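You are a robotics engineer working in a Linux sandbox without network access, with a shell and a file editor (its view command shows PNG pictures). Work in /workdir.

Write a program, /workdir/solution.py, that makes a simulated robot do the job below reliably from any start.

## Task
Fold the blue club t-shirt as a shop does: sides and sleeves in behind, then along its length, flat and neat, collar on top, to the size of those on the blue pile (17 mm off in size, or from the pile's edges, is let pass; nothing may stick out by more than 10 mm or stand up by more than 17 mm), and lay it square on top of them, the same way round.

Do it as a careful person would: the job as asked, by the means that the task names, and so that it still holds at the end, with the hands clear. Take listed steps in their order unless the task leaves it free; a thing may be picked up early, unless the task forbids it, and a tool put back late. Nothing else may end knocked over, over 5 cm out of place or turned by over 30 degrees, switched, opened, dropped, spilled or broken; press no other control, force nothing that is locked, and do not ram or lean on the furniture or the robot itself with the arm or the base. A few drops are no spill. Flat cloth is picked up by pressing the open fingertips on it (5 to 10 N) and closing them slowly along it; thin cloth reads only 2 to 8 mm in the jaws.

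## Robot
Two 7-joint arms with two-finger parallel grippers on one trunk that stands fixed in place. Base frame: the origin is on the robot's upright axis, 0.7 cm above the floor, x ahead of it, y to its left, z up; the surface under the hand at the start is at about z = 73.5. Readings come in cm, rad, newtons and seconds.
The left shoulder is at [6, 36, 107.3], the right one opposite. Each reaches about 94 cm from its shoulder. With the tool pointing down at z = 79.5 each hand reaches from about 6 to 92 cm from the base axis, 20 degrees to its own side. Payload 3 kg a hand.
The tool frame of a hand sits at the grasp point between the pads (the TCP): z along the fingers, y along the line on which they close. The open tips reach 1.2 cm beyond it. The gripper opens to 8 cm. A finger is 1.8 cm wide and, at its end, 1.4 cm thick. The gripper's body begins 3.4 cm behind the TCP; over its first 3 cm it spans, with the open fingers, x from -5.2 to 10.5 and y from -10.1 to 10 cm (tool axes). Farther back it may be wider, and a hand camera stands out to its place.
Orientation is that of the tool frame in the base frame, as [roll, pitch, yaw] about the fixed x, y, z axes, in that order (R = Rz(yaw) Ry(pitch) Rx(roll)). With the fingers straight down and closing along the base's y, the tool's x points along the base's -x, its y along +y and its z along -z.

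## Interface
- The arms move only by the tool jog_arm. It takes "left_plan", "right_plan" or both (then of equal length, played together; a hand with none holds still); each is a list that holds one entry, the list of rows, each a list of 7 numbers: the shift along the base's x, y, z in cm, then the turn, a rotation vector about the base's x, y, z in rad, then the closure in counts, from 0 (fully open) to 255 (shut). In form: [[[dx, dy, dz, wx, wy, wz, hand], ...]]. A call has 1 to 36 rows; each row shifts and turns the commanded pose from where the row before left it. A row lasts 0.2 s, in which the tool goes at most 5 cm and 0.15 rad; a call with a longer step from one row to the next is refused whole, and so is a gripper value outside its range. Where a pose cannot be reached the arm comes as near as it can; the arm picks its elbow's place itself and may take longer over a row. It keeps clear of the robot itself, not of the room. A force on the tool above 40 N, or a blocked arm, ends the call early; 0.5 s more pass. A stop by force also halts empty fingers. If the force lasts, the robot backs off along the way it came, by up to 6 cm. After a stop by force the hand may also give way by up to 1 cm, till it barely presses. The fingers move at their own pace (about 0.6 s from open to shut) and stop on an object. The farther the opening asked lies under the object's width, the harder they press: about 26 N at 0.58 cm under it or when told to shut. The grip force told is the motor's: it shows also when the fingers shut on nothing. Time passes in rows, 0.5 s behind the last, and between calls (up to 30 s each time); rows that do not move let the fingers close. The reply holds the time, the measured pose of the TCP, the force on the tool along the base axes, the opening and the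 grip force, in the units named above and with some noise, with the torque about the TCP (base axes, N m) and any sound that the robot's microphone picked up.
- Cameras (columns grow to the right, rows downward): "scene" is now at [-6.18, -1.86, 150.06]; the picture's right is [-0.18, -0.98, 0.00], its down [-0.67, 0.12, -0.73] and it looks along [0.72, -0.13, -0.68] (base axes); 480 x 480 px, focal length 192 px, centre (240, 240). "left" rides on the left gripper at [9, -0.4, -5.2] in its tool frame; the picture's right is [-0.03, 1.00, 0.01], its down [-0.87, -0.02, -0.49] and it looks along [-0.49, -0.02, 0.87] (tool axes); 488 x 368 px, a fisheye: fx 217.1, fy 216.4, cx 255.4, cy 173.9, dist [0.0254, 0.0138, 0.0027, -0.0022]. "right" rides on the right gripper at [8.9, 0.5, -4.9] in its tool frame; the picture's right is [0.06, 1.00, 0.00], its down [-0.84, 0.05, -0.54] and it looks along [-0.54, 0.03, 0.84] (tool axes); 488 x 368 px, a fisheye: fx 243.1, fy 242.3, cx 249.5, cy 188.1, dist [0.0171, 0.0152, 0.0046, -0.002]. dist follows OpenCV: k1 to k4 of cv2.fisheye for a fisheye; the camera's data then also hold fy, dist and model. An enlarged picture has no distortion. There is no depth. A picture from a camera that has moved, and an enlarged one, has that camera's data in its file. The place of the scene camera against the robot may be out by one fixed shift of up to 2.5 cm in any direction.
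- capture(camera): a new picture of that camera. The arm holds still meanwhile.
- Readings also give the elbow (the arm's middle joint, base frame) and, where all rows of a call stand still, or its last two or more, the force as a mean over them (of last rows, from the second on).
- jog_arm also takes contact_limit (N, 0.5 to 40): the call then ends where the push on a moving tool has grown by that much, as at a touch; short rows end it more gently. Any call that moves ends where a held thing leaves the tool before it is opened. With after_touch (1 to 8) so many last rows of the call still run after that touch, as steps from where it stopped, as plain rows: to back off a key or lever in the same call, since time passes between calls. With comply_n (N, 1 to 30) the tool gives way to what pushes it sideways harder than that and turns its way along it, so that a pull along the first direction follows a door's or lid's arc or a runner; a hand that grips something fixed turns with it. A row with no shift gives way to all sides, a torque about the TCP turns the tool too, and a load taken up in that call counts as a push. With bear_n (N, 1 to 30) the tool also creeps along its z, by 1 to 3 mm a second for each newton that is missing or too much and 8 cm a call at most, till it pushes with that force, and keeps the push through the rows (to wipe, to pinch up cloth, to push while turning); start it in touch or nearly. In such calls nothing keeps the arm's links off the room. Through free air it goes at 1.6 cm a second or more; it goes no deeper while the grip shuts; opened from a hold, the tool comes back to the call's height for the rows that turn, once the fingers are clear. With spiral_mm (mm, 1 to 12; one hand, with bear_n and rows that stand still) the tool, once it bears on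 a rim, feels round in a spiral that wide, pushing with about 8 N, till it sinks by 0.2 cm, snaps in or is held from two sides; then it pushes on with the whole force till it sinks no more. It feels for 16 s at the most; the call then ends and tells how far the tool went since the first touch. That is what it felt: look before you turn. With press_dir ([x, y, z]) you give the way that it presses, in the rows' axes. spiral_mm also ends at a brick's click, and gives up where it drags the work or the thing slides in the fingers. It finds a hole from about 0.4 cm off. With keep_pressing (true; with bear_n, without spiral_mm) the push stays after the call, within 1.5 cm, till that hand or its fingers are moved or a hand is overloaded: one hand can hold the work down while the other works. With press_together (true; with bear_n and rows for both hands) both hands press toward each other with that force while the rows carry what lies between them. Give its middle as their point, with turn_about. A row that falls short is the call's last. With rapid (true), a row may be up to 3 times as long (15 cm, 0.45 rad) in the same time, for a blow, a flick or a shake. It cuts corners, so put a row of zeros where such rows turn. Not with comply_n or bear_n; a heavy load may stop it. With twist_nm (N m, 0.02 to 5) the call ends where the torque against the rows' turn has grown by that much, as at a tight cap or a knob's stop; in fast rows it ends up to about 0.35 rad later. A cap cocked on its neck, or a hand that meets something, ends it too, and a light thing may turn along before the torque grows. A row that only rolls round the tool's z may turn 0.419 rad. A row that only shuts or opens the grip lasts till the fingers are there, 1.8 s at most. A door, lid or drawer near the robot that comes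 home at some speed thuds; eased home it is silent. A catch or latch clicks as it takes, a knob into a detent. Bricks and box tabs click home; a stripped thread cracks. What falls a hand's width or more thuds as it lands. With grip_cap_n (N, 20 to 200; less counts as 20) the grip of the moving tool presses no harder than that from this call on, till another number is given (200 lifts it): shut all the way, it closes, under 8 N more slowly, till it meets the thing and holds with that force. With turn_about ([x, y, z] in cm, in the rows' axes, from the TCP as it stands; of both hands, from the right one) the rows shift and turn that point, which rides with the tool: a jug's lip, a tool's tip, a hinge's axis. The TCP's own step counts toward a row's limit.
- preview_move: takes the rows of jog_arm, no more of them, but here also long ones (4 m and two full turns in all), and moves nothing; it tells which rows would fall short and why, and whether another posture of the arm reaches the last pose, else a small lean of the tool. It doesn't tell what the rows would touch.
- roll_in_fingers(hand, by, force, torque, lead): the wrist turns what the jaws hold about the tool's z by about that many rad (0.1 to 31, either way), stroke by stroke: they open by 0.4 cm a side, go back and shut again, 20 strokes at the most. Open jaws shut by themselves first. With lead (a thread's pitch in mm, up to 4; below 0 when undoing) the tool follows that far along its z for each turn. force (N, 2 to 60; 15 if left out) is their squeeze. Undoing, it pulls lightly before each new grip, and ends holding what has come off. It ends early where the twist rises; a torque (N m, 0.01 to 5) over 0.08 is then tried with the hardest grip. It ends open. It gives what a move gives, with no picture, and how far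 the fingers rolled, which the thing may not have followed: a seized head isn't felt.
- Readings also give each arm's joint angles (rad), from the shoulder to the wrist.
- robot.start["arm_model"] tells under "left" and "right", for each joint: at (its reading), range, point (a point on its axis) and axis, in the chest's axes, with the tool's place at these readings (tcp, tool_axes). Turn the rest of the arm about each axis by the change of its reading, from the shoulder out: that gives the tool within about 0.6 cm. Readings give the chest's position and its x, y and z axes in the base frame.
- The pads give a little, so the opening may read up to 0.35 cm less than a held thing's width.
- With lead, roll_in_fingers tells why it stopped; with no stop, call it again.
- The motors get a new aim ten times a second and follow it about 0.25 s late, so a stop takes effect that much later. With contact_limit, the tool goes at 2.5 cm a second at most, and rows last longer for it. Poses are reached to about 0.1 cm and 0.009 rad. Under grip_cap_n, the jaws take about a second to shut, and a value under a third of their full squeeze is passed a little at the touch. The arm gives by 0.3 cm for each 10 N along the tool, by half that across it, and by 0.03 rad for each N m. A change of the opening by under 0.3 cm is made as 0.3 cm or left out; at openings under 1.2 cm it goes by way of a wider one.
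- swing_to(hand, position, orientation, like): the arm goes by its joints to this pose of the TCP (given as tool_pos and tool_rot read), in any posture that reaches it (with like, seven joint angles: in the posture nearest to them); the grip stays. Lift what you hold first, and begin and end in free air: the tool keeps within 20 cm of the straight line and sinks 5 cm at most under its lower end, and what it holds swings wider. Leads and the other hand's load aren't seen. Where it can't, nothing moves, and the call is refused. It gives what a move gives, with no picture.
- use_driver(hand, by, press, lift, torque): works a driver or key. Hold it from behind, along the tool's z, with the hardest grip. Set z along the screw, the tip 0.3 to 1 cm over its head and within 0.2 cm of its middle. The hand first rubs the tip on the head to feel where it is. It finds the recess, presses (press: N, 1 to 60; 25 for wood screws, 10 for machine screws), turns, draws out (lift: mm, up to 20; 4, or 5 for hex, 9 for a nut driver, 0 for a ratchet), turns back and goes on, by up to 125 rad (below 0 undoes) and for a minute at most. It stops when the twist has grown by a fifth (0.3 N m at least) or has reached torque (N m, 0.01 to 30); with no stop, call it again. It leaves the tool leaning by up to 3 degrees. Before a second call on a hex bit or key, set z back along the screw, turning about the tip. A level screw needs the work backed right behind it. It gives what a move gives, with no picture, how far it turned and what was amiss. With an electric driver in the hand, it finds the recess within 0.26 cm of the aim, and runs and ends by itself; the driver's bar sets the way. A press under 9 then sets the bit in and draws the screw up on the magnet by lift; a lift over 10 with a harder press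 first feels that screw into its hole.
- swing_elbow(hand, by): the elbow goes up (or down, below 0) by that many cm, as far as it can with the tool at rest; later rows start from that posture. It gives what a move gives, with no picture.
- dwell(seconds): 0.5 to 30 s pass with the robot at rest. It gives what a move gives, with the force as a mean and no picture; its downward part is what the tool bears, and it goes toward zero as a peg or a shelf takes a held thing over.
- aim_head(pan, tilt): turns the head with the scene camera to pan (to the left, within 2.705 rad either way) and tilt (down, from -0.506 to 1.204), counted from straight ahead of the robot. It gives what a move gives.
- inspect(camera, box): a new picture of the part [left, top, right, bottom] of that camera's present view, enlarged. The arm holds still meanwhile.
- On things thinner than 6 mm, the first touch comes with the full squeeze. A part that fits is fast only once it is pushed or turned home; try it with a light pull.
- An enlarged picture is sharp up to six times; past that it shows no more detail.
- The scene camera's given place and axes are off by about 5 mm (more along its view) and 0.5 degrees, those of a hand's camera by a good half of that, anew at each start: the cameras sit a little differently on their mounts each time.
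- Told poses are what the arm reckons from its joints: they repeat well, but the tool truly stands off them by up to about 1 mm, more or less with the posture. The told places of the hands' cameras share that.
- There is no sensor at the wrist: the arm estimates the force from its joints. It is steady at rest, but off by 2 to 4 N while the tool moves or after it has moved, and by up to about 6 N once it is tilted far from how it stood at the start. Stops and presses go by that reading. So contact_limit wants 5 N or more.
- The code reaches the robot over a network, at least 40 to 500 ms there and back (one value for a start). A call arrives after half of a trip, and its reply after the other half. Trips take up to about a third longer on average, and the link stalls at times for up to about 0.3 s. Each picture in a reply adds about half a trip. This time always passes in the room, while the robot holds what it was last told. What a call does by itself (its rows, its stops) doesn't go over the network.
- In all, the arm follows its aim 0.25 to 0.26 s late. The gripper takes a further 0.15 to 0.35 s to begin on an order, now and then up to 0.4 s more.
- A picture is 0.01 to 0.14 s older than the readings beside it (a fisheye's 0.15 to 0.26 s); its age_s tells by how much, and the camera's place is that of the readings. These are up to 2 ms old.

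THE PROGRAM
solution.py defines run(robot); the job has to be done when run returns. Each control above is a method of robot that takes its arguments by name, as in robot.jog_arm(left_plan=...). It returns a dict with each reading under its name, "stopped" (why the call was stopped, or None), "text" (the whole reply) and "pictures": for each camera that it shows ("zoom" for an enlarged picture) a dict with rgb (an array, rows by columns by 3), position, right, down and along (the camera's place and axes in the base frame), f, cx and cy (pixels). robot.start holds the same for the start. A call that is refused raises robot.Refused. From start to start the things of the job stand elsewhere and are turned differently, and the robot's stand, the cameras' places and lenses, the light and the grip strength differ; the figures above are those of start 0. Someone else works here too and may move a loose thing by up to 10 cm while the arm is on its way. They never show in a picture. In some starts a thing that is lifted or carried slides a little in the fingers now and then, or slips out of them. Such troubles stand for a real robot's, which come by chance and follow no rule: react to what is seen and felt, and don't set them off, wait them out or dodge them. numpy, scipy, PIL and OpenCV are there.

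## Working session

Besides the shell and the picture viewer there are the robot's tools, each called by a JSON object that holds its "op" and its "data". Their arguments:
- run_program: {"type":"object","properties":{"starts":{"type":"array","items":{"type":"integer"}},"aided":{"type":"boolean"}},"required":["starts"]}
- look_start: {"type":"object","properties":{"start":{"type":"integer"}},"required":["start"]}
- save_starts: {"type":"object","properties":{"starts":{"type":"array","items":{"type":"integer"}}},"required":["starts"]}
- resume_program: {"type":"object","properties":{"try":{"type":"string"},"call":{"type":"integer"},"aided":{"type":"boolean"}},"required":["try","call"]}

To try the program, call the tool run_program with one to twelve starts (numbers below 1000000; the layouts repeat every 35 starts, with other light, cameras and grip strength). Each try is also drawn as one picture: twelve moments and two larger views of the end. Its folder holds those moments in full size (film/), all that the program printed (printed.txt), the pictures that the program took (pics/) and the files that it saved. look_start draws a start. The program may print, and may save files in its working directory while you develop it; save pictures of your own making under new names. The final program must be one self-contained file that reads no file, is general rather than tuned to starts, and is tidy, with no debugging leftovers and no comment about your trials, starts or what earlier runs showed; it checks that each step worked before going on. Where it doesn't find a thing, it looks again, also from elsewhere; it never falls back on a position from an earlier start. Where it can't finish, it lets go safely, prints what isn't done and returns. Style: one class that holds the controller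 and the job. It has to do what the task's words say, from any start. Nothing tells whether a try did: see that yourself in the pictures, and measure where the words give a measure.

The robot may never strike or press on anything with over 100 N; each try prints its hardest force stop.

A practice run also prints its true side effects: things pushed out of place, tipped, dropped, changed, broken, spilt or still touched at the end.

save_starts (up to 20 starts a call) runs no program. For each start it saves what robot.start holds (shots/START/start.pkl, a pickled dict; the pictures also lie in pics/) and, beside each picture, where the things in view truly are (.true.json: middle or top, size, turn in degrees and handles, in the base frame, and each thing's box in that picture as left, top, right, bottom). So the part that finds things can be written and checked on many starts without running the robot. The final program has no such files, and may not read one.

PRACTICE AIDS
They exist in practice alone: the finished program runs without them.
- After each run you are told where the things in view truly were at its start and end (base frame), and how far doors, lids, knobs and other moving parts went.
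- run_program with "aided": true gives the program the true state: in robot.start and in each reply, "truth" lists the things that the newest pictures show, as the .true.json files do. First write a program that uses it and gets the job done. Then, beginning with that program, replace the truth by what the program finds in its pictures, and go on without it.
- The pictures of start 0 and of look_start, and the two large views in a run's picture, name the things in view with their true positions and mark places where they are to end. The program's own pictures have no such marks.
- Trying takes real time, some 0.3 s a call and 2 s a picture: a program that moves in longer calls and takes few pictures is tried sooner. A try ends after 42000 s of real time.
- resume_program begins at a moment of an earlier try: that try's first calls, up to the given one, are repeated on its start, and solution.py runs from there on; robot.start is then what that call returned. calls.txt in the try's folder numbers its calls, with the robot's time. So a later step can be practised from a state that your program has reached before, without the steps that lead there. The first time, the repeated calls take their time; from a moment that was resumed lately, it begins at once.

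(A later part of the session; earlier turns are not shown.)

```bash
cd /workdir && wc dev/main.py
```

```text
 1065  6098 54617 dev/main.py
```

```bash
cd /workdir && sed -n 1,420p dev/main.py
```

```text
"""Folds the club t-shirt as a shop does and lays it on the pile.

Lengths are in cm and angles in rad. A pose is [x, y, height over the table,
yaw, lean x, lean y], where the lean is the way the fingers point off the
vertical. On a piece of cloth, v runs from its near end along it, u to its left.
"""
from contextlib import contextmanager, suppress
from types import SimpleNamespace

import cv2
import numpy as np
from scipy import ndimage, stats
from scipy.spatial.transform import Rotation

HANDS = ("left", "right")
SIDE = {"left": 1, "right": -1}
OTHER = {"left": "right", "right": "left"}
SHOULDER = {hand: np.array([6.0, 36.0 * SIDE[hand], 107.3]) for hand in HANDS}
FINGERS_DOWN = Rotation.from_matrix(np.diag([-1.0, 1.0, -1.0]))
FINGER_TIP = 1.2                    # beyond the TCP
WRIST_BACK, WRIST_OFFSET, WRIST_REACH = 20.7, 8.8, 70.8
FULL_REACH = 93.2                   # from the shoulder to the TCP
EASY_REACH = 77.0                   # how far ahead both hands still work upright
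ROUGH_TABLE_Z = 73.5

SCALE = 5                           # pixels per cm in the plan views
PLAN_CORNER = np.array([10.0, -80.0])
PLAN = PLAN_CORNER + np.dstack(np.meshgrid(np.arange(105 * SCALE), np.arange(160 * SCALE))) / SCALE

# The rough cut of the shirt as u, v: hem, armpit, cuff, sleeve's tip, shoulder, collar, neck.
HALF_CUT = np.array([[15.5, 0], [15.5, 25], [19, 24.5], [24, 33], [15, 39.5], [5, 43.5], [0, 42.4]])
CUT = np.vstack([HALF_CUT, HALF_CUT[::-1] * [-1, 1]])
CORNERS = {"hem": CUT[[0, -1]], "sleeves": CUT[[3, -4]]}

SLEEVE_LOSS, HEM_LOSS = 1.8, 0.7    # width that the bend and the pinch take up in a side fold
TOLERANCE = 1.7                     # in size, and from the pile's edges
NARROWER = np.array([0.2, 2.4])     # than the pile, at the sleeves and at the hem


def unit(vector):
    return np.asarray(vector, float) / (np.linalg.norm(vector) + 1e-12)


def heading(angle):
    return np.array([np.cos(angle), np.sin(angle)])


def bearing(vector):
    return np.arctan2(vector[1], vector[0])


def left_of(vector):
    return np.array([-vector[1], vector[0]])


def wrap(angle):
    return (angle + np.pi) % (2 * np.pi) - np.pi


def disc(radius):
    return cv2.getStructuringElement(cv2.MORPH_ELLIPSE, (2 * round(radius * SCALE) + 1,) * 2)


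class ShirtFolder:
    """The controller and the job. A step that has not worked raises RuntimeError."""

    def __init__(self, robot):
        self.robot = robot
        self.state = dict(robot.start)
        self.closure = {hand: 0 for hand in HANDS}
        self.table = ROUGH_TABLE_Z
        self.ahead = None           # square to the table's near edge
        self.near = None            # the near edge, along `ahead`
        self.mat = None             # where the free table ends on the left
        self.origin = None          # where the middle of the spread shirt's hem belongs
        self.pile = None
        self.shirt_at = None
        self.misses = 0             # pinches in a row that caught nothing

    # ------------------------------------------------------------------ motion

    def call(self, name, **arguments):
        try:
            reply = getattr(self.robot, name)(**arguments)
        except self.robot.Refused as refusal:
            raise RuntimeError(f"{name} was refused: {refusal}") from refusal
        self.state.update(reply)
        return reply

    def tool(self, hand):
        return (np.array(self.state[f"{hand}_tool_pos"], float),
                Rotation.from_euler("xyz", self.state[f"{hand}_tool_rot"]))

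    @staticmethod
    def easy_yaw(hand, xy):
        """The yaw in the middle of the wrist's range."""
        return bearing(np.asarray(xy)[:2] - SHOULDER[hand][:2]) - SIDE[hand] * np.pi / 4

    def pose(self, hand, xy, height, camera, lean=(0, 0)):
        """The pose with the hand's camera on the side `camera`, as far as the wrist turns."""
        middle = self.easy_yaw(hand, xy)
        yaw = middle + np.clip(wrap(bearing(camera) + np.pi - middle), -2.7, 2.7)
        return np.array([*xy, height, yaw, *lean], float)

    def now(self, hand):
        position, rotation = self.tool(hand)
        fingers = rotation.apply([0, 0, 1])
        lean = unit(fingers[:2]) * np.arccos(np.clip(-fingers[2], -1, 1))
        camera = (Rotation.from_rotvec([lean[1], -lean[0], 0]).inv() * rotation).apply([1, 0, 0])
        model = self.state["arm_model"][hand]
        wrist = self.state[f"{hand}_joint angles"][6] - np.mean(model["range"][6])
        rough = self.easy_yaw(hand, position) + SIDE[hand] * wrist
        yaw = rough + wrap(bearing(-camera) - rough)
        return np.array([*position[:2], position[2] - self.table, yaw, *lean])

    @staticmethod
    def rotation(pose):
        return (Rotation.from_rotvec([pose[5], -pose[4], 0])
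                * Rotation.from_rotvec([0, 0, pose[3]]) * FINGERS_DOWN)

    def reaches(self, hand, pose):
        fingers = self.rotation(pose).apply([0, 0, 1])
        wrist = pose[:3] + [0, 0, self.table] - WRIST_BACK * fingers - SHOULDER[hand]
        across = np.linalg.norm(np.cross(wrist, fingers)) - WRIST_OFFSET
        return np.hypot(wrist @ fingers, across) < WRIST_REACH

    def leant(self, hand, pose, way):
        """The pose, leaning this way as much as the reach demands."""
        for extra in np.arange(0, 0.86, 0.02):
            leaning = pose + [0, 0, 0, 0, *(extra * way)]
            if self.reaches(hand, leaning):
                break
        return leaning

    def frame(self, hand, pose):
        """The position and the rotation that stand for a pose."""
        pose = self.leant(hand, pose, unit(pose[:2] - SHOULDER[hand][:2]))
        return pose[:3] + [0, 0, self.table], self.rotation(pose)

    def grip(self, hand, xy, camera):
        """A pose on flat cloth. It leans only about the closing line, so that both tips touch."""
        pose = self.pose(hand, xy, 1.8, camera)
        if self.reaches(hand, pose):
            return pose
        outward = bearing(xy - SHOULDER[hand][:2])
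        for freedom in (0.8, 0.5, 0.25, 0):
            way = heading(outward + np.clip(wrap(bearing(camera) - outward), -freedom, freedom))
            pose = self.leant(hand, self.pose(hand, xy, 1.8, way), way)
            if np.linalg.norm(pose[4:]) < 0.4:
                break
        return pose

    def move(self, *waypoints, step=4.8, **options):
        """Takes the hands through waypoints, each a dict of poses by hand."""
        hands = list(waypoints[0])
        last = {hand: self.now(hand) for hand in hands}
        frames = [[self.tool(hand) for hand in hands]]
        for goal in waypoints:
            change = {hand: goal[hand] - last[hand] for hand in hands}
            parts = self.parts(change.values(), step, 0.14)
            frames += [[self.frame(hand, last[hand] + change[hand] * (part + 1) / parts)
                        for hand in hands] for part in range(parts)]
            last = goal
        rows = {hand: [] for hand in hands}
        for before, after in zip(frames, frames[1:]):
            change = [np.r_[b[0] - a[0], (b[1] * a[1].inv()).as_rotvec()]
                      for a, b in zip(before, after)]
            parts = self.parts(change, 4.99, 0.149)
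            for hand, shift in zip(hands, change):
                rows[hand] += [[*(shift / parts), self.closure[hand]]] * parts
        holding = [hand for hand in HANDS if self.holds(hand)]
        stopped = self.play(rows, **options)
        if not all(self.holds(hand) for hand in holding):
            raise RuntimeError("the cloth slipped out of the fingers")
        if stopped and "contact_limit" not in options:
            raise RuntimeError(f"the arm was stopped: {stopped}")
        return stopped

    @staticmethod
    def parts(changes, step, turn):
        """Into how many rows these changes of pose have to be cut."""
        return int(np.ceil(max(max(np.linalg.norm(change[:3]) / step,
                                   np.linalg.norm(change[3:]) / turn, 1) for change in changes)))

    def play(self, rows, **options):
        """Sends rows to the arms, and tells why they were stopped, if they were."""
        for first in range(0, len(next(iter(rows.values()))), 36):
            plans = {f"{hand}_plan": [np.array(plan[first:first + 36], float).tolist()]
                     for hand, plan in rows.items()}
            reply = self.call("jog_arm", **plans, **options)
            if "out of reach" in reply["text"]:
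                raise RuntimeError("a pose was out of reach")
            if reply["stopped"]:
                return reply["stopped"]
        return None

    def set_opening(self, hands, opening):
        """Sets the opening for the rows that follow."""
        for hand in hands:
            self.closure[hand] = round(255 * (1 - opening / 8))

    def stand(self, hands, rows=1, **options):
        self.play({hand: [[0] * 6 + [self.closure[hand]]] * rows for hand in hands}, **options)

    def holds(self, hand):
        return self.closure[hand] == 255 and self.state[f"{hand}_gripper_width"] > 0.08

    def spot(self, ahead, left):
        """A place in the working area."""
        return self.origin + ahead * self.ahead + left * left_of(self.ahead)

    def rest_pose(self, hand):
        """Out of the other hand's way; on the right no farther out than the pile."""
        leftward = left_of(self.ahead)
        ahead = (SHOULDER[hand][:2] - self.origin) @ self.ahead + 52
        side = 36 if hand == "left" else max(-36, (self.pile.centre - self.origin) @ leftward + 3)
        return self.pose(hand, self.spot(ahead, side), 30, SIDE[hand] * leftward)

    def rest(self, hands=HANDS):
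        self.move({hand: self.rest_pose(hand) for hand in hands})
        self.raise_elbows(hands)

    def raise_elbows(self, hands):
        """Brings arms that have drifted sideways back upright, clear of the wall and each other."""
        for hand in hands:
            position, rotation = self.tool(hand)
            wrist = position - WRIST_BACK * rotation.apply([0, 0, 1]) - SHOULDER[hand]
            elbow = self.state[f"{hand}_elbow"] - SHOULDER[hand]
            joints = np.array(self.state[f"{hand}_joint angles"])
            if abs(joints[2]) > 1.3 or abs(elbow[:2] @ left_of(unit(wrist[:2]))) > 10:
                joints[[0, 1, 2, 4]] = -SIDE[hand] * bearing(wrist), joints[1] * np.cos(joints[2]), 0, 0
                with suppress(RuntimeError):
                    self.call("swing_to", hand=hand, position=position.tolist(), like=joints.tolist(),
                              orientation=list(self.state[f"{hand}_tool_rot"]))

    def press(self, grips, opening, view, force):
        """Sets the fingertips on the cloth at the given poses, if it still lies as in `view`."""
        def raised(by):
            return {hand: pose + [0, 0, by, 0, 0, 0] for hand, pose in grips.items()}

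        self.set_opening(grips, opening)
        if view is not None:
            self.move(raised(9))
            hand = next(iter(grips))
            close = self.plan_view(self.picture(hand))
            around = close.seen & (np.linalg.norm(PLAN - grips[hand][:2], axis=2) < 6)
            if np.mean(close.cloth[around] != view.cloth[around]) > 0.25:
                raise RuntimeError("the shirt was moved")
        self.move(raised(9), raised(2), raised(0.7), raised(0))
        self.stand(grips, rows=5, bear_n=force)

    def pinch(self, grips, opening, view=None, force=6):
        self.press(grips, opening, view, force)
        self.set_opening(grips, 0)
        self.stand(grips)
        if not all(self.holds(hand) for hand in grips):
            self.misses += 1
            self.release(grips, opening)
            raise RuntimeError("the pinch caught no cloth")
        self.misses = 0

    def inset(self, usual):
        """How far inside the outline to pinch: deeper after a miss."""
        return usual + 0.6 * (self.misses % 4)

    def slide(self, grips, view, shift):
        """Draws the cloth over the table under the fingertips."""
        self.press(grips, 0.5, view, 6)
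        self.move({hand: self.now(hand) + [*shift, 0, 0, 0, 0] for hand in grips}, step=1.2, bear_n=6)
        self.move(self.lifted(6, grips))

    def lifted(self, by, hands=HANDS):
        return {hand: self.now(hand) + [0, 0, by, 0, 0, 0] for hand in hands}

    def release(self, hands, opening=3.3, drift=(0, 0)):
        """Opens the fingers and draws them up out of the cloth."""
        self.set_opening(hands, opening)
        self.stand(hands)
        self.move({hand: self.now(hand) + [*drift, 4, 0, 0, 0] for hand in hands},
                  {hand: self.now(hand) + [*drift, 8.5, 0, 0, 0] for hand in hands})

    def let_go(self):
        """Lowers whatever is still held onto the working area and frees the hands."""
        holding = [hand for hand in HANDS if self.holds(hand)]
        idle = [hand for hand in HANDS if hand not in holding[-1:]]
        self.release(idle)
        self.rest(idle)
        for hand in holding[-1:]:
            pose = self.now(hand)
            self.move({hand: np.r_[self.spot(20, 0), max(pose[2], 8), pose[3], 0, 0]},
                      {hand: np.r_[self.spot(20, 12 * SIDE[hand]), 5, pose[3], 0, 0]})
            self.release([hand])
            self.rest([hand])

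    # ------------------------------------------------------------------ vision

    def picture(self, camera):
        """A new picture, with each pixel's blueness against the grey of the room."""
        shot = dict(self.call("capture", camera=camera)["pictures"][camera])
        colour = cv2.GaussianBlur(shot["rgb"].astype(np.float32), (0, 0), 0.7) + 6
        blueness = np.log(colour[..., 2] / colour[..., 0])
        lit = colour.sum(axis=2) > 50
        greyish = lit & (blueness < np.percentile(blueness[lit], 25) + 0.3)
        shot["blueness"] = np.where(lit, blueness - np.median(blueness[greyish]), 0)
        shot["brightness"] = np.log(colour.sum(axis=2))
        if camera in HANDS:
            shot["gripper"] = (*self.tool(camera), self.state[f"{camera}_gripper_width"])
        return shot

    @staticmethod
    def segment(shot, points):
        """What a picture shows on a grid of points in space."""
        rays = points - shot["position"]
        x, y, z = (rays @ shot[axis] for axis in ("right", "down", "along"))
        if shot.get("model") == "fisheye":
            radius = np.hypot(x, y) + 1e-9
            angle = np.arctan2(radius, z)
            gain = angle * np.polyval([*shot["dist"][::-1], 1], angle ** 2) / radius
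        else:
            gain = 1 / np.maximum(z, 1e-3)
        column = (shot["cx"] + shot["f"] * x * gain).astype(np.float32)
        row = (shot["cy"] + shot.get("fy", shot["f"]) * y * gain).astype(np.float32)
        rows, columns = shot["blueness"].shape
        seen = (z > 0) & (column > 0) & (column < columns - 1) & (row > 0) & (row < rows - 1)
        if "gripper" in shot:
            position, rotation, opening = shot["gripper"]
            eye, ways = rotation.inv().apply(shot["position"] - position), rays @ rotation.as_matrix()
            at_fingers = eye + ways * (eye[0] - 1) / np.maximum(-ways[..., :1], 1e-3)
            in_gap = np.abs(at_fingers[..., 1]) < 0.4 * opening - 0.5
            seen &= at_fingers[..., 2] > np.where(in_gap, -1.2, 1.6)
        blueness = cv2.remap(shot["blueness"], column, row, cv2.INTER_LINEAR) * seen
        blue = cv2.morphologyEx(np.uint8(blueness > 0.36), cv2.MORPH_CLOSE, disc(0.6))
        cloth = ndimage.binary_fill_holes(blue)
        emblem = cv2.morphologyEx(np.uint8(cloth & (blueness < 0.12)), cv2.MORPH_OPEN, disc(0.4))
        return SimpleNamespace(seen=seen, blueness=blueness, cloth=cloth, emblem=emblem > 0,
                               brightness=cv2.remap(shot["brightness"], column, row, cv2.INTER_LINEAR))

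    def plan_view(self, shot, height=0.4):
        """The picture as a plan of what lies at this height over the free table."""
        view = self.segment(shot, np.dstack([PLAN, np.full(PLAN.shape[:2], self.table + height)]))
        if self.mat is not None:
            view.cloth &= PLAN @ left_of(self.ahead) < self.mat
            view.emblem &= view.cloth
        return view

    def picture_from_above(self, xy, height=41, aside=0):
        """A picture by the right hand's camera from above a place, or from this far to its left."""
        camera = heading(bearing(xy - SHOULDER["right"][:2]) - 0.6)
        goal = {"right": self.pose("right", xy - 6.3 * camera + [0, aside], height, camera, 0.4 * camera)}
        if self.origin is not None:
            goal["left"] = self.rest_pose("left")
        self.move(goal)
        self.raise_elbows(goal)
        return self.picture("right")

    @staticmethod
    def patches(mask, least):
        """The connected parts of a mask with at least this area, the largest first."""
        labels, _ = ndimage.label(mask)
        areas = np.bincount(labels.ravel())[1:] / SCALE ** 2
        return [labels == index + 1 for index in np.argsort(-areas) if areas[index] >= least]

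    @staticmethod
    def tips(mask, radius, bluntest=0.4):
        """The corners of an outline, the sharpest first, each with its outward direction."""
        outline = max(cv2.findContours(mask.astype(np.uint8), cv2.RETR_EXTERNAL,
                                       cv2.CHAIN_APPROX_NONE)[0], key=len)[:, 0]
        fill = cv2.filter2D(mask.astype(np.float32), -1, disc(radius) / disc(radius).sum())
        fill = fill[outline[:, 1], outline[:, 0]]
        inside, found = PLAN[mask], []
        for index in np.argsort(fill):
            point = PLAN_CORNER + outline[index] / SCALE
            if found and fill[index] > bluntest:
                break
            if all(np.linalg.norm(point - tip.point) > 4 for tip in found):
                around = inside[np.linalg.norm(inside - point, axis=1) < radius]
                found.append(SimpleNamespace(point=point, out=unit(point - around.mean(axis=0))))
        return found

    @staticmethod
    def sample(mask, points):
        column, row = np.moveaxis((points - PLAN_CORNER) * SCALE, -1, 0)
        return ndimage.map_coordinates(mask.astype(np.float32), [row, column], order=0)

    def borders(self, mask, centre, axis, stations):
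        """How far the cloth goes to the left and to the right of stations on a line."""
        ticks = np.arange(0, 32, 0.1)
        reaches = []
        for side in (1, -1):
            cloth = self.sample(mask, centre + np.asarray(stations, float)[:, None, None] * axis
                                + side * ticks[:, None] * left_of(axis))
            reaches.append(np.cumprod(cloth, axis=1).sum(axis=1) * 0.1 - 0.05)
        return dict(zip(HANDS, reaches))

    def measure(self, mask, centre, axis):
        """Place, direction and size of a piece of cloth whose sides are straight up to the armpits."""
        for _ in range(3):
            back, front = self.borders(mask, centre, left_of(axis), np.linspace(-6, 6, 25)).values()
            back, front = np.median(back), np.percentile(front, 90)
            stations = np.linspace(2 - back, min(front - 3.5, 23 - back), 40)
            left, right = self.borders(mask, centre, axis, stations).values()
            slope = stats.theilslopes((left - right) / 2, stations)[0]
            offset = np.median((left - right) / 2 - slope * stations)
            centre = centre + offset * left_of(axis)
            axis = unit(axis + slope * left_of(axis))
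            centre = centre + (front - back) / 2 * axis
        length = back + front
        return SimpleNamespace(mask=mask, centre=centre, axis=axis, foot=centre - length / 2 * axis,
                               length=length, width=np.median(left + right),
                               middle=PLAN[mask].mean(axis=0))

    @staticmethod
    def place(piece, u, v):
        return piece.foot + u * left_of(piece.axis) + v * piece.axis

    def ends(self, piece, stations):
        """v of the near and of the far outline of a piece at these u."""
        back, front = self.borders(piece.mask, piece.centre, left_of(piece.axis), stations).values()
        return piece.length / 2 - back, piece.length / 2 + front
```

```bash
cd /workdir && sed -n 420,780p dev/main.py
```

```text
    @staticmethod
    def extreme(piece, u, v, inset=0.0):
        """The piece's outermost point in the direction (u, v), moved inward by `inset`."""
        way = unit(u * left_of(piece.axis) + v * piece.axis)
        points = PLAN[piece.mask]
        return points[points @ way > (points @ way).max() - 0.2].mean(axis=0) - inset * way

    # ---------------------------------------------------------------- the room

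    def survey(self):
        """Finds the table's height and edges, the pile and the shirt, and a place to work."""
        self.call("aim_head", pan=0.0, tilt=0.8)
        for x, lean in ((47, -0.25), (47, -0.5), (58, -0.35)):
            self.move({hand: self.pose(hand, [x, 23 * SIDE[hand]], 33, [-1, 0], [lean, 0])
                       for hand in HANDS})
            shots = [self.picture(camera) for camera in ("right", "left", "scene")]
            if self.find_edges(shots):
                break
        else:
            raise RuntimeError("the table's edges were not found")
        self.touch_table(shots)
        self.find_edges(shots)
        self.find_pile(shots)
        self.choose_origin()
        self.shirt_at = self.spot(20, 0)

    def choose_origin(self):
        """Puts the working area before the robot, between the mat and the pile."""
        hem = max(self.near + 1.5, 38)
        left, right = self.mat - 31, self.pile.centre @ left_of(self.ahead) + 41
        side = np.clip(-(hem + 20) * self.ahead[1], right, left) if right < left else (left + right) / 2
        self.origin = hem * self.ahead + min(side, left + 3) * left_of(self.ahead)

    def find_edges(self, shots):
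        """Finds the wooden near edge and the border of the mat on the left."""
        blueness = np.full(PLAN.shape[:2], np.nan)
        for shot in shots:
            view = self.plan_view(shot, 0)
            own_side = np.abs(PLAN[..., 1] - shot["position"][1]) < shot["position"][2] - self.table
            blueness = np.where(np.isnan(blueness) & view.seen & own_side, view.blueness, blueness)
        wood = PLAN[(blueness < -0.2) & (np.abs(PLAN[..., 1]) < 45)]
        best = 0
        for angle in np.radians(np.arange(-25, 25, 0.25)):
            offsets = wood @ heading(angle)
            counts = np.convolve(np.histogram(offsets, 300, (15, 75))[0], np.ones(4), "same")
            if counts.max() > best:
                best, self.ahead = counts.max(), heading(angle)
                band = np.abs(offsets - 15 - 0.2 * counts.argmax()) < 2
                self.near = np.percentile(offsets[band], 90)
        if best < 25 * SCALE:
            return False
        along, across = PLAN @ self.ahead - self.near, PLAN @ left_of(self.ahead)
        top = (along > 2) & (along < 55) & ~np.isnan(blueness)
        coloured, across = np.abs(blueness[top]) > 0.17, across[top]
        for border in np.arange(0, 62, 0.5):
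            strip = np.abs(across - border) < 0.5
            if strip.any() and coloured[strip].mean() > 0.8:
                break
        self.mat = border - 0.5
        return True

    def touch_table(self, shots):
        """Feels the table's height with the left hand, on a bare spot."""
        cloth = np.any([self.plan_view(shot).cloth for shot in shots], axis=0)
        along, across = PLAN @ self.ahead, PLAN @ left_of(self.ahead)
        room = np.minimum(ndimage.distance_transform_edt(~cloth) / SCALE, self.mat + 4 - across)
        room[(np.abs(along - max(self.near + 7, 46)) > 3) | (np.abs(PLAN[..., 1] - 22) > 14)] = 0
        spot = PLAN[np.unravel_index(room.argmax(), room.shape)]
        over, low, under = ({"left": self.pose("left", spot, height, [-1, 0])}
                            for height in (30, 4.8, -2))
        self.move(over, low)
        if not self.move(under, step=0.14, contact_limit=6):
            raise RuntimeError("the table was not felt")
        self.table = self.tool("left")[0][2] - FINGER_TIP
        self.move(over, {"left": self.pose("left", [56, 46], 30, [0, 1])})

    def emblems(self, view):
        """The printed fishes in a view: each one's middle and the way to its collar."""
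        found = []
        for patch in self.patches(view.emblem, 12):
            centre = PLAN[patch].mean(axis=0)
            spread, axes = np.linalg.eigh(np.cov(PLAN[patch].T))
            if spread[1] > 16 or not 2 < spread[1] / spread[0] < 12:
                continue
            axis = axes[:, 0]
            v, u = (PLAN - centre) @ axis, (PLAN - centre) @ left_of(axis)
            beside = (np.abs(u) < 4) & (np.abs(v) > 2.8) & (np.abs(v) < 7)
            if view.cloth[beside].mean() > 0.95:
                lettering_ahead = (view.blueness[beside & (v > 0)].mean()
                                   < view.blueness[beside & (v < 0)].mean())
                found.append((centre, -axis if lettering_ahead else axis))
        return found

    def emblem_near(self, shot, height, place):
        return min(self.emblems(self.plan_view(shot, height)), default=None,
                   key=lambda emblem: np.linalg.norm(emblem[0] - place))

    def find_pile(self, shots):
        """Finds the pile by its emblem, and its height by the emblem's parallax."""
        views = [self.plan_view(shot, 4) for shot in shots]
        guesses = [centre for view in views for centre, _ in self.emblems(view)]
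        guesses += sorted((PLAN[patch].mean(axis=0) for view in views
                           for patch in self.patches(view.cloth, 40)), key=lambda place: place[1])
        for guess in guesses:
            eyes, seen = [], []
            for height, aside in ((36, 0), (28, 18), (28, 0)):
                shot = self.picture_from_above(guess, height, aside)
                emblem = self.emblem_near(shot, 4, guess)
                if emblem is None:
                    break
                guess = emblem[0]
                eyes, seen = eyes[-1:] + [shot["position"]], seen[-1:] + [guess]
            if emblem is None:
                continue
            slopes = [(eye[:2] - at) / (eye[2] - self.table - 4) for eye, at in zip(eyes, seen)]
            closing = slopes[0] - slopes[1]
            height = 4 + (seen[1] - seen[0]) @ closing / (closing @ closing)
            self.pile = self.folded_shirt(shot, height, guess)
            if self.pile is not None:
                return
        raise RuntimeError("the pile was not found")

    def folded_shirt(self, shot, height, near):
        """Measures the folded shirt whose emblem lies at this height, nearest to a place."""
        found = self.emblem_near(shot, height, near)
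        if found is None:
            return None
        emblem, axis = found
        piece = self.measure(self.plan_view(shot, height - 0.7).cloth, emblem, axis)
        piece.emblem, piece.emblem_axis, piece.height = emblem, axis, height
        return piece if 12 < piece.width < 24 and 16 < piece.length < 30 else None

    def look_at_pile(self):
        """Measures the pile anew, as it may have been moved."""
        for height in (28, 38, 28):
            above = self.pile.centre
            pile = self.folded_shirt(self.picture_from_above(above, height), self.pile.height, above)
            if pile is not None:
                self.pile = pile
                self.choose_origin()
                if np.linalg.norm(pile.centre - above) < 3:
                    return
        raise RuntimeError("the pile was not found again")

    def shirt_in(self, view):
        """The largest piece of cloth that is not the pile, or None."""
        offsets = PLAN - self.pile.centre
        on_pile = ((np.abs(offsets @ self.pile.axis) < self.pile.length / 2 + 1.5)
                   & (np.abs(offsets @ left_of(self.pile.axis)) < self.pile.width / 2 + 1.5))
        beyond_pile = offsets @ left_of(self.ahead) < 0
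        return next(iter(self.patches(view.cloth & ~on_pile & ~beyond_pile, 120)), None)

    def look_at_shirt(self, height=0.4):
        """A plan view from above the shirt, and the shirt's measures in it."""
        for _ in range(4):
            shot = self.picture_from_above(self.shirt_at - 3.5 * self.ahead)
            emblem = self.emblem_near(shot, self.pile.height, self.pile.emblem)
            if emblem is not None and 2.5 < np.linalg.norm(emblem[0] - self.pile.emblem) < 15:
                self.look_at_pile()
            view = self.plan_view(shot, height)
            mask = self.shirt_in(view)
            if mask is None:
                mask = self.shirt_in(self.plan_view(self.picture("scene")))
                self.shirt_at = self.spot(20, 0) if mask is None else PLAN[mask].mean(axis=0)
                continue
            above, self.shirt_at = self.shirt_at, PLAN[mask].mean(axis=0)
            whole = view.seen[ndimage.binary_dilation(mask, iterations=2)].all()
            if np.linalg.norm(self.shirt_at - above) < (8 if whole else 2):
                return view, self.measure(mask, self.shirt_at, self.ahead)
        raise RuntimeError("the shirt was not found")

    # --------------------------------------------------------------- spreading

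    def recognise(self, shirt):
        """Fits the cut, folded once across the table, to the outline.

        Gives how well it fits, the way from hem to collar, and the corners that lie open.
        """
        size, middle = 72, np.array([0, 21])
        row, column = np.mgrid[:size + 16, :size + 16] - (size + 16) / 2
        frames = [np.array([left_of(axis), axis]) for axis in
                  (heading(bearing(self.ahead) + turn) for turn in np.linspace(-0.3, 0.3, 5))]
        outlines = [self.sample(shirt.mask, shirt.middle + np.dstack([column, row]) @ frame)
                    for frame in frames]
        best = SimpleNamespace(match=0)
        for angle in np.linspace(0, 2 * np.pi, 60, endpoint=False):
            turn = np.array([heading(angle), left_of(heading(angle))])
            whole = cv2.fillPoly(np.zeros((4 * size,) * 2, np.float32),
                                 [np.int32(4 * ((CUT - middle) @ turn + size / 2))], 1)[::4, ::4]
            for crease in range(0, 29, 2):
                line = size // 2 + crease
                folded = whole * (np.arange(size) < line)[:, None]
                flap = slice(2 * line - size, line)
                folded[flap] = np.maximum(folded[flap], whole[:line - 1:-1])
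                for frame, outline in zip(frames, outlines):
                    _, shared, _, at = cv2.minMaxLoc(cv2.matchTemplate(outline, folded, cv2.TM_CCORR))
                    match = shared / (outline.sum() + folded.sum() - shared)
                    if match > best.match:
                        best = SimpleNamespace(match=match, turn=turn, crease=crease, frame=frame,
                                               shift=np.array(at) - 8, axis=turn[1] @ frame)
        tips = self.tips(shirt.mask, 4)
        for name, corners in CORNERS.items():
            corners = (corners - middle) @ best.turn
            corners[:, 1] = best.crease - np.abs(best.crease - corners[:, 1])
            found = []
            for corner in shirt.middle + (corners + best.shift) @ best.frame:
                tip = min(tips, key=lambda tip: np.linalg.norm(tip.point - corner))
                if best.match > 0.8 and np.linalg.norm(tip.point - corner) < 6:
                    found.append(tip)
            setattr(best, name, sorted(found, key=lambda tip: -tip.point @ left_of(self.ahead)))
        return best

    def body_is_flat(self, shirt):
        """Whether the body is straight and at its full length, with the hem's corners out."""
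        sides = self.borders(shirt.mask, shirt.foot, shirt.axis, np.linspace(4, 20, 17))
        missing = [(self.place(shirt, side * shirt.width / 2, 0) - self.extreme(shirt, side, -1))
                   @ unit(side * left_of(shirt.axis) - shirt.axis) for side in (1, -1)]
        drops = shirt.length - self.ends(shirt, [13, -13])[1]
        return (1.28 < shirt.length / shirt.width < 1.46 and shirt.length > 40
                and all(np.abs(side - shirt.width / 2).max() < 1.3 for side in sides.values())
                and max(missing) < 1.6 and drops.min() > 1.5 and drops.max() < 5.5
                and shirt.foot @ self.ahead > self.near - 1)

    def sleeve_reach(self, shirt, side):
        """How far a sleeve's tip is out, in lengths of the shirt; 0.8 is all the way."""
        tip = self.extreme(shirt, side, 0.3) - shirt.foot
        return (side * tip @ left_of(shirt.axis) + 0.3 * tip @ shirt.axis) / shirt.length

    def offset(self, shirt):
        """How far the chest lies to the left of the working area's middle."""
        return (self.place(shirt, 0, 30) - self.origin) @ left_of(self.ahead)

    def spread(self):
        """Works the shirt from any state till it lies flat on its face, hem toward the robot."""
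        picker, slides = "left", 0
        for _ in range(30):
            try:
                holding = [hand for hand in HANDS if self.holds(hand)]
                if holding:
                    picker = holding[-1]
                    self.draw_out(picker)
                    self.pinch_far_corner(picker)
                    self.lay_hanging_side_out()
                view, shirt = self.look_at_shirt()
                fit = self.recognise(shirt)
                sleeves = min(self.sleeve_reach(shirt, side) for side in (1, -1))
                if not self.is_unfolded(shirt, fit):
                    self.unfold(view, shirt, fit, OTHER[picker])
                elif (view.emblem & shirt.mask).sum() > 8 * SCALE ** 2:
                    sleeve = self.place(shirt, *CORNERS["sleeves"][0])
                    self.pick(view, shirt, "right", lambda point: -np.linalg.norm(point - sleeve))
                elif not self.body_is_flat(shirt) or slides > 5:
                    slides = 0
                    self.lay_by_shoulders(view, shirt)
                elif sleeves > (0.78 if slides < 4 else 0.745) and self.offset(shirt) < 3:
                    return view, shirt
                else:
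                    slides += 1
                    self.unroll_sleeve(view, shirt)
            except RuntimeError as setback:
                print(f"Spreading goes on after a setback: {setback}.")
                holding = [hand for hand in HANDS if self.holds(hand)]
                self.release([hand for hand in HANDS if hand not in holding[-1:]])
        raise RuntimeError("the shirt could not be spread out")

    def is_unfolded(self, shirt, fit):
        """Whether the shirt lies at full length, collar away; the hem may hang over the edge."""
        overhangs = shirt.foot @ self.ahead < self.near
        return (fit.match > (0.8 if overhangs else 0.85) and fit.axis @ self.ahead > 0.85
                and shirt.length > (33 if overhangs else 38))

    def unfold(self, view, shirt, fit, hand):
        """Takes up the hem if it lies open, else the sleeves, else one corner with `hand`."""
        def both_in_reach(tips):
            return (self.misses < 2 and len(tips) == 2
                    and np.linalg.norm(tips[0].point - tips[1].point) > 20
                    and all(self.in_reach(hand, tip.point) for hand, tip in zip(HANDS, tips)))

        if both_in_reach(fit.hem):
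            self.lay_by_hem(view, *fit.hem)
        elif both_in_reach(fit.sleeves):
            across = fit.sleeves[0].point - fit.sleeves[1].point
            grips = {hand: self.grip(hand, tip.point - self.inset(1.3) * tip.out, SIDE[hand] * across)
                     for hand, tip in zip(HANDS, fit.sleeves)}
            self.move(self.on_own_sides(grips))
            self.pinch(grips, 3.5, view)
            self.lay_hanging_side_out()
        elif shirt.mask.sum() > 600 * SCALE ** 2:
            self.pick(view, shirt, hand, lambda point: -point @ self.ahead)
        else:
            self.pick(view, shirt, hand,
                      lambda point: np.mean(np.linalg.norm(PLAN[shirt.mask] - point, axis=1) > 11))

    def in_reach(self, hand, point):
        return np.linalg.norm(point - SHOULDER[hand][:2]) < 85.5 and point @ self.ahead > self.near + 0.5

    def pick(self, view, shirt, hand, merit):
        """Takes the tip with the greatest merit that is in reach, with `hand` if it can."""
        for tip in sorted(self.tips(shirt.mask, 6), key=lambda tip: -merit(tip.point)):
            point = tip.point - self.inset(1.8) * tip.out
            for taker in (hand, OTHER[hand]):
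                if self.in_reach(taker, point):
                    self.rest([OTHER[taker]])
                    self.pinch({taker: self.grip(taker, point, tip.out) + [0, 0, 0.3, 0, 0, 0]}, 5, view)
                    return
        raise RuntimeError("no part of the shirt is in reach")

    def pair(self, ahead, height, span, camera, left=0):
        """Both hands side by side, no farther ahead than they reach.

        `camera` is how far their cameras turn outward from ahead.
        """
        poses = {hand: self.pose(hand, self.spot(ahead, left + SIDE[hand] * span / 2), height,
                                 heading(bearing(self.ahead) + SIDE[hand] * camera)) for hand in HANDS}
        while any(np.linalg.norm(pose[:3] + [0, 0, self.table] - SHOULDER[hand]) > FULL_REACH
                  for hand, pose in poses.items()):
            for pose in poses.values():
                pose[:2] -= 0.2 * self.ahead
        return poses

    def span(self):
        return np.linalg.norm(self.tool("left")[0] - self.tool("right")[0])

    def draw_out(self, hand):
        """Lets the shirt hang from one hand, then trails its lowest corners out on the table."""
        other, side = OTHER[hand], SIDE[hand]
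        outward = side * left_of(self.ahead)
        away = self.rest_pose(other)
        watching = self.pose(other, self.spot(16, -10 * side), 24, -outward)

        def holding(left, height):
            return self.pose(hand, self.spot(16, left * side), height, outward)

        start = self.now(hand)
        start[2] = max(start[2], 18)
        self.move({hand: start, other: away}, {hand: holding(-12, 54), other: away})
        self.move({hand: holding(-5, 48), other: away}, {hand: holding(10, 37), other: away},
                  {hand: holding(30, 22), other: watching})

    def pinch_far_corner(self, hand):
        """The free hand takes one of the farthest trailing corners.

        Behind a sleeve trail a corner of the hem and, away from the robot, the other sleeve.
        """
        other, held = OTHER[hand], self.now(hand)[:2]
        mask = self.shirt_in(self.plan_view(self.picture(other), 0.7))
        if mask is None:
            raise RuntimeError("the trailing shirt was not seen")
        trail = -SIDE[hand] * left_of(self.ahead)
        tips = [tip for tip in self.tips(mask, 3, 0.44)
                if (tip.point - held) @ trail > 18 and self.in_reach(other, tip.point)]
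        if not tips:
            raise RuntimeError("no trailing corner was seen")
        reach = max(np.linalg.norm(tip.point - held) for tip in tips)
        tip = max((tip for tip in tips if np.linalg.norm(tip.point - held) > reach - 5.5),
                  key=lambda tip: tip.point @ self.ahead)
        self.pinch({other: self.grip(other, tip.point - self.inset(1.1) * tip.out, tip.out + trail)}, 3.5)

    def lay_hanging_side_out(self):
        """Lets the shirt hang from both hands and lays its lower side toward the robot."""
```

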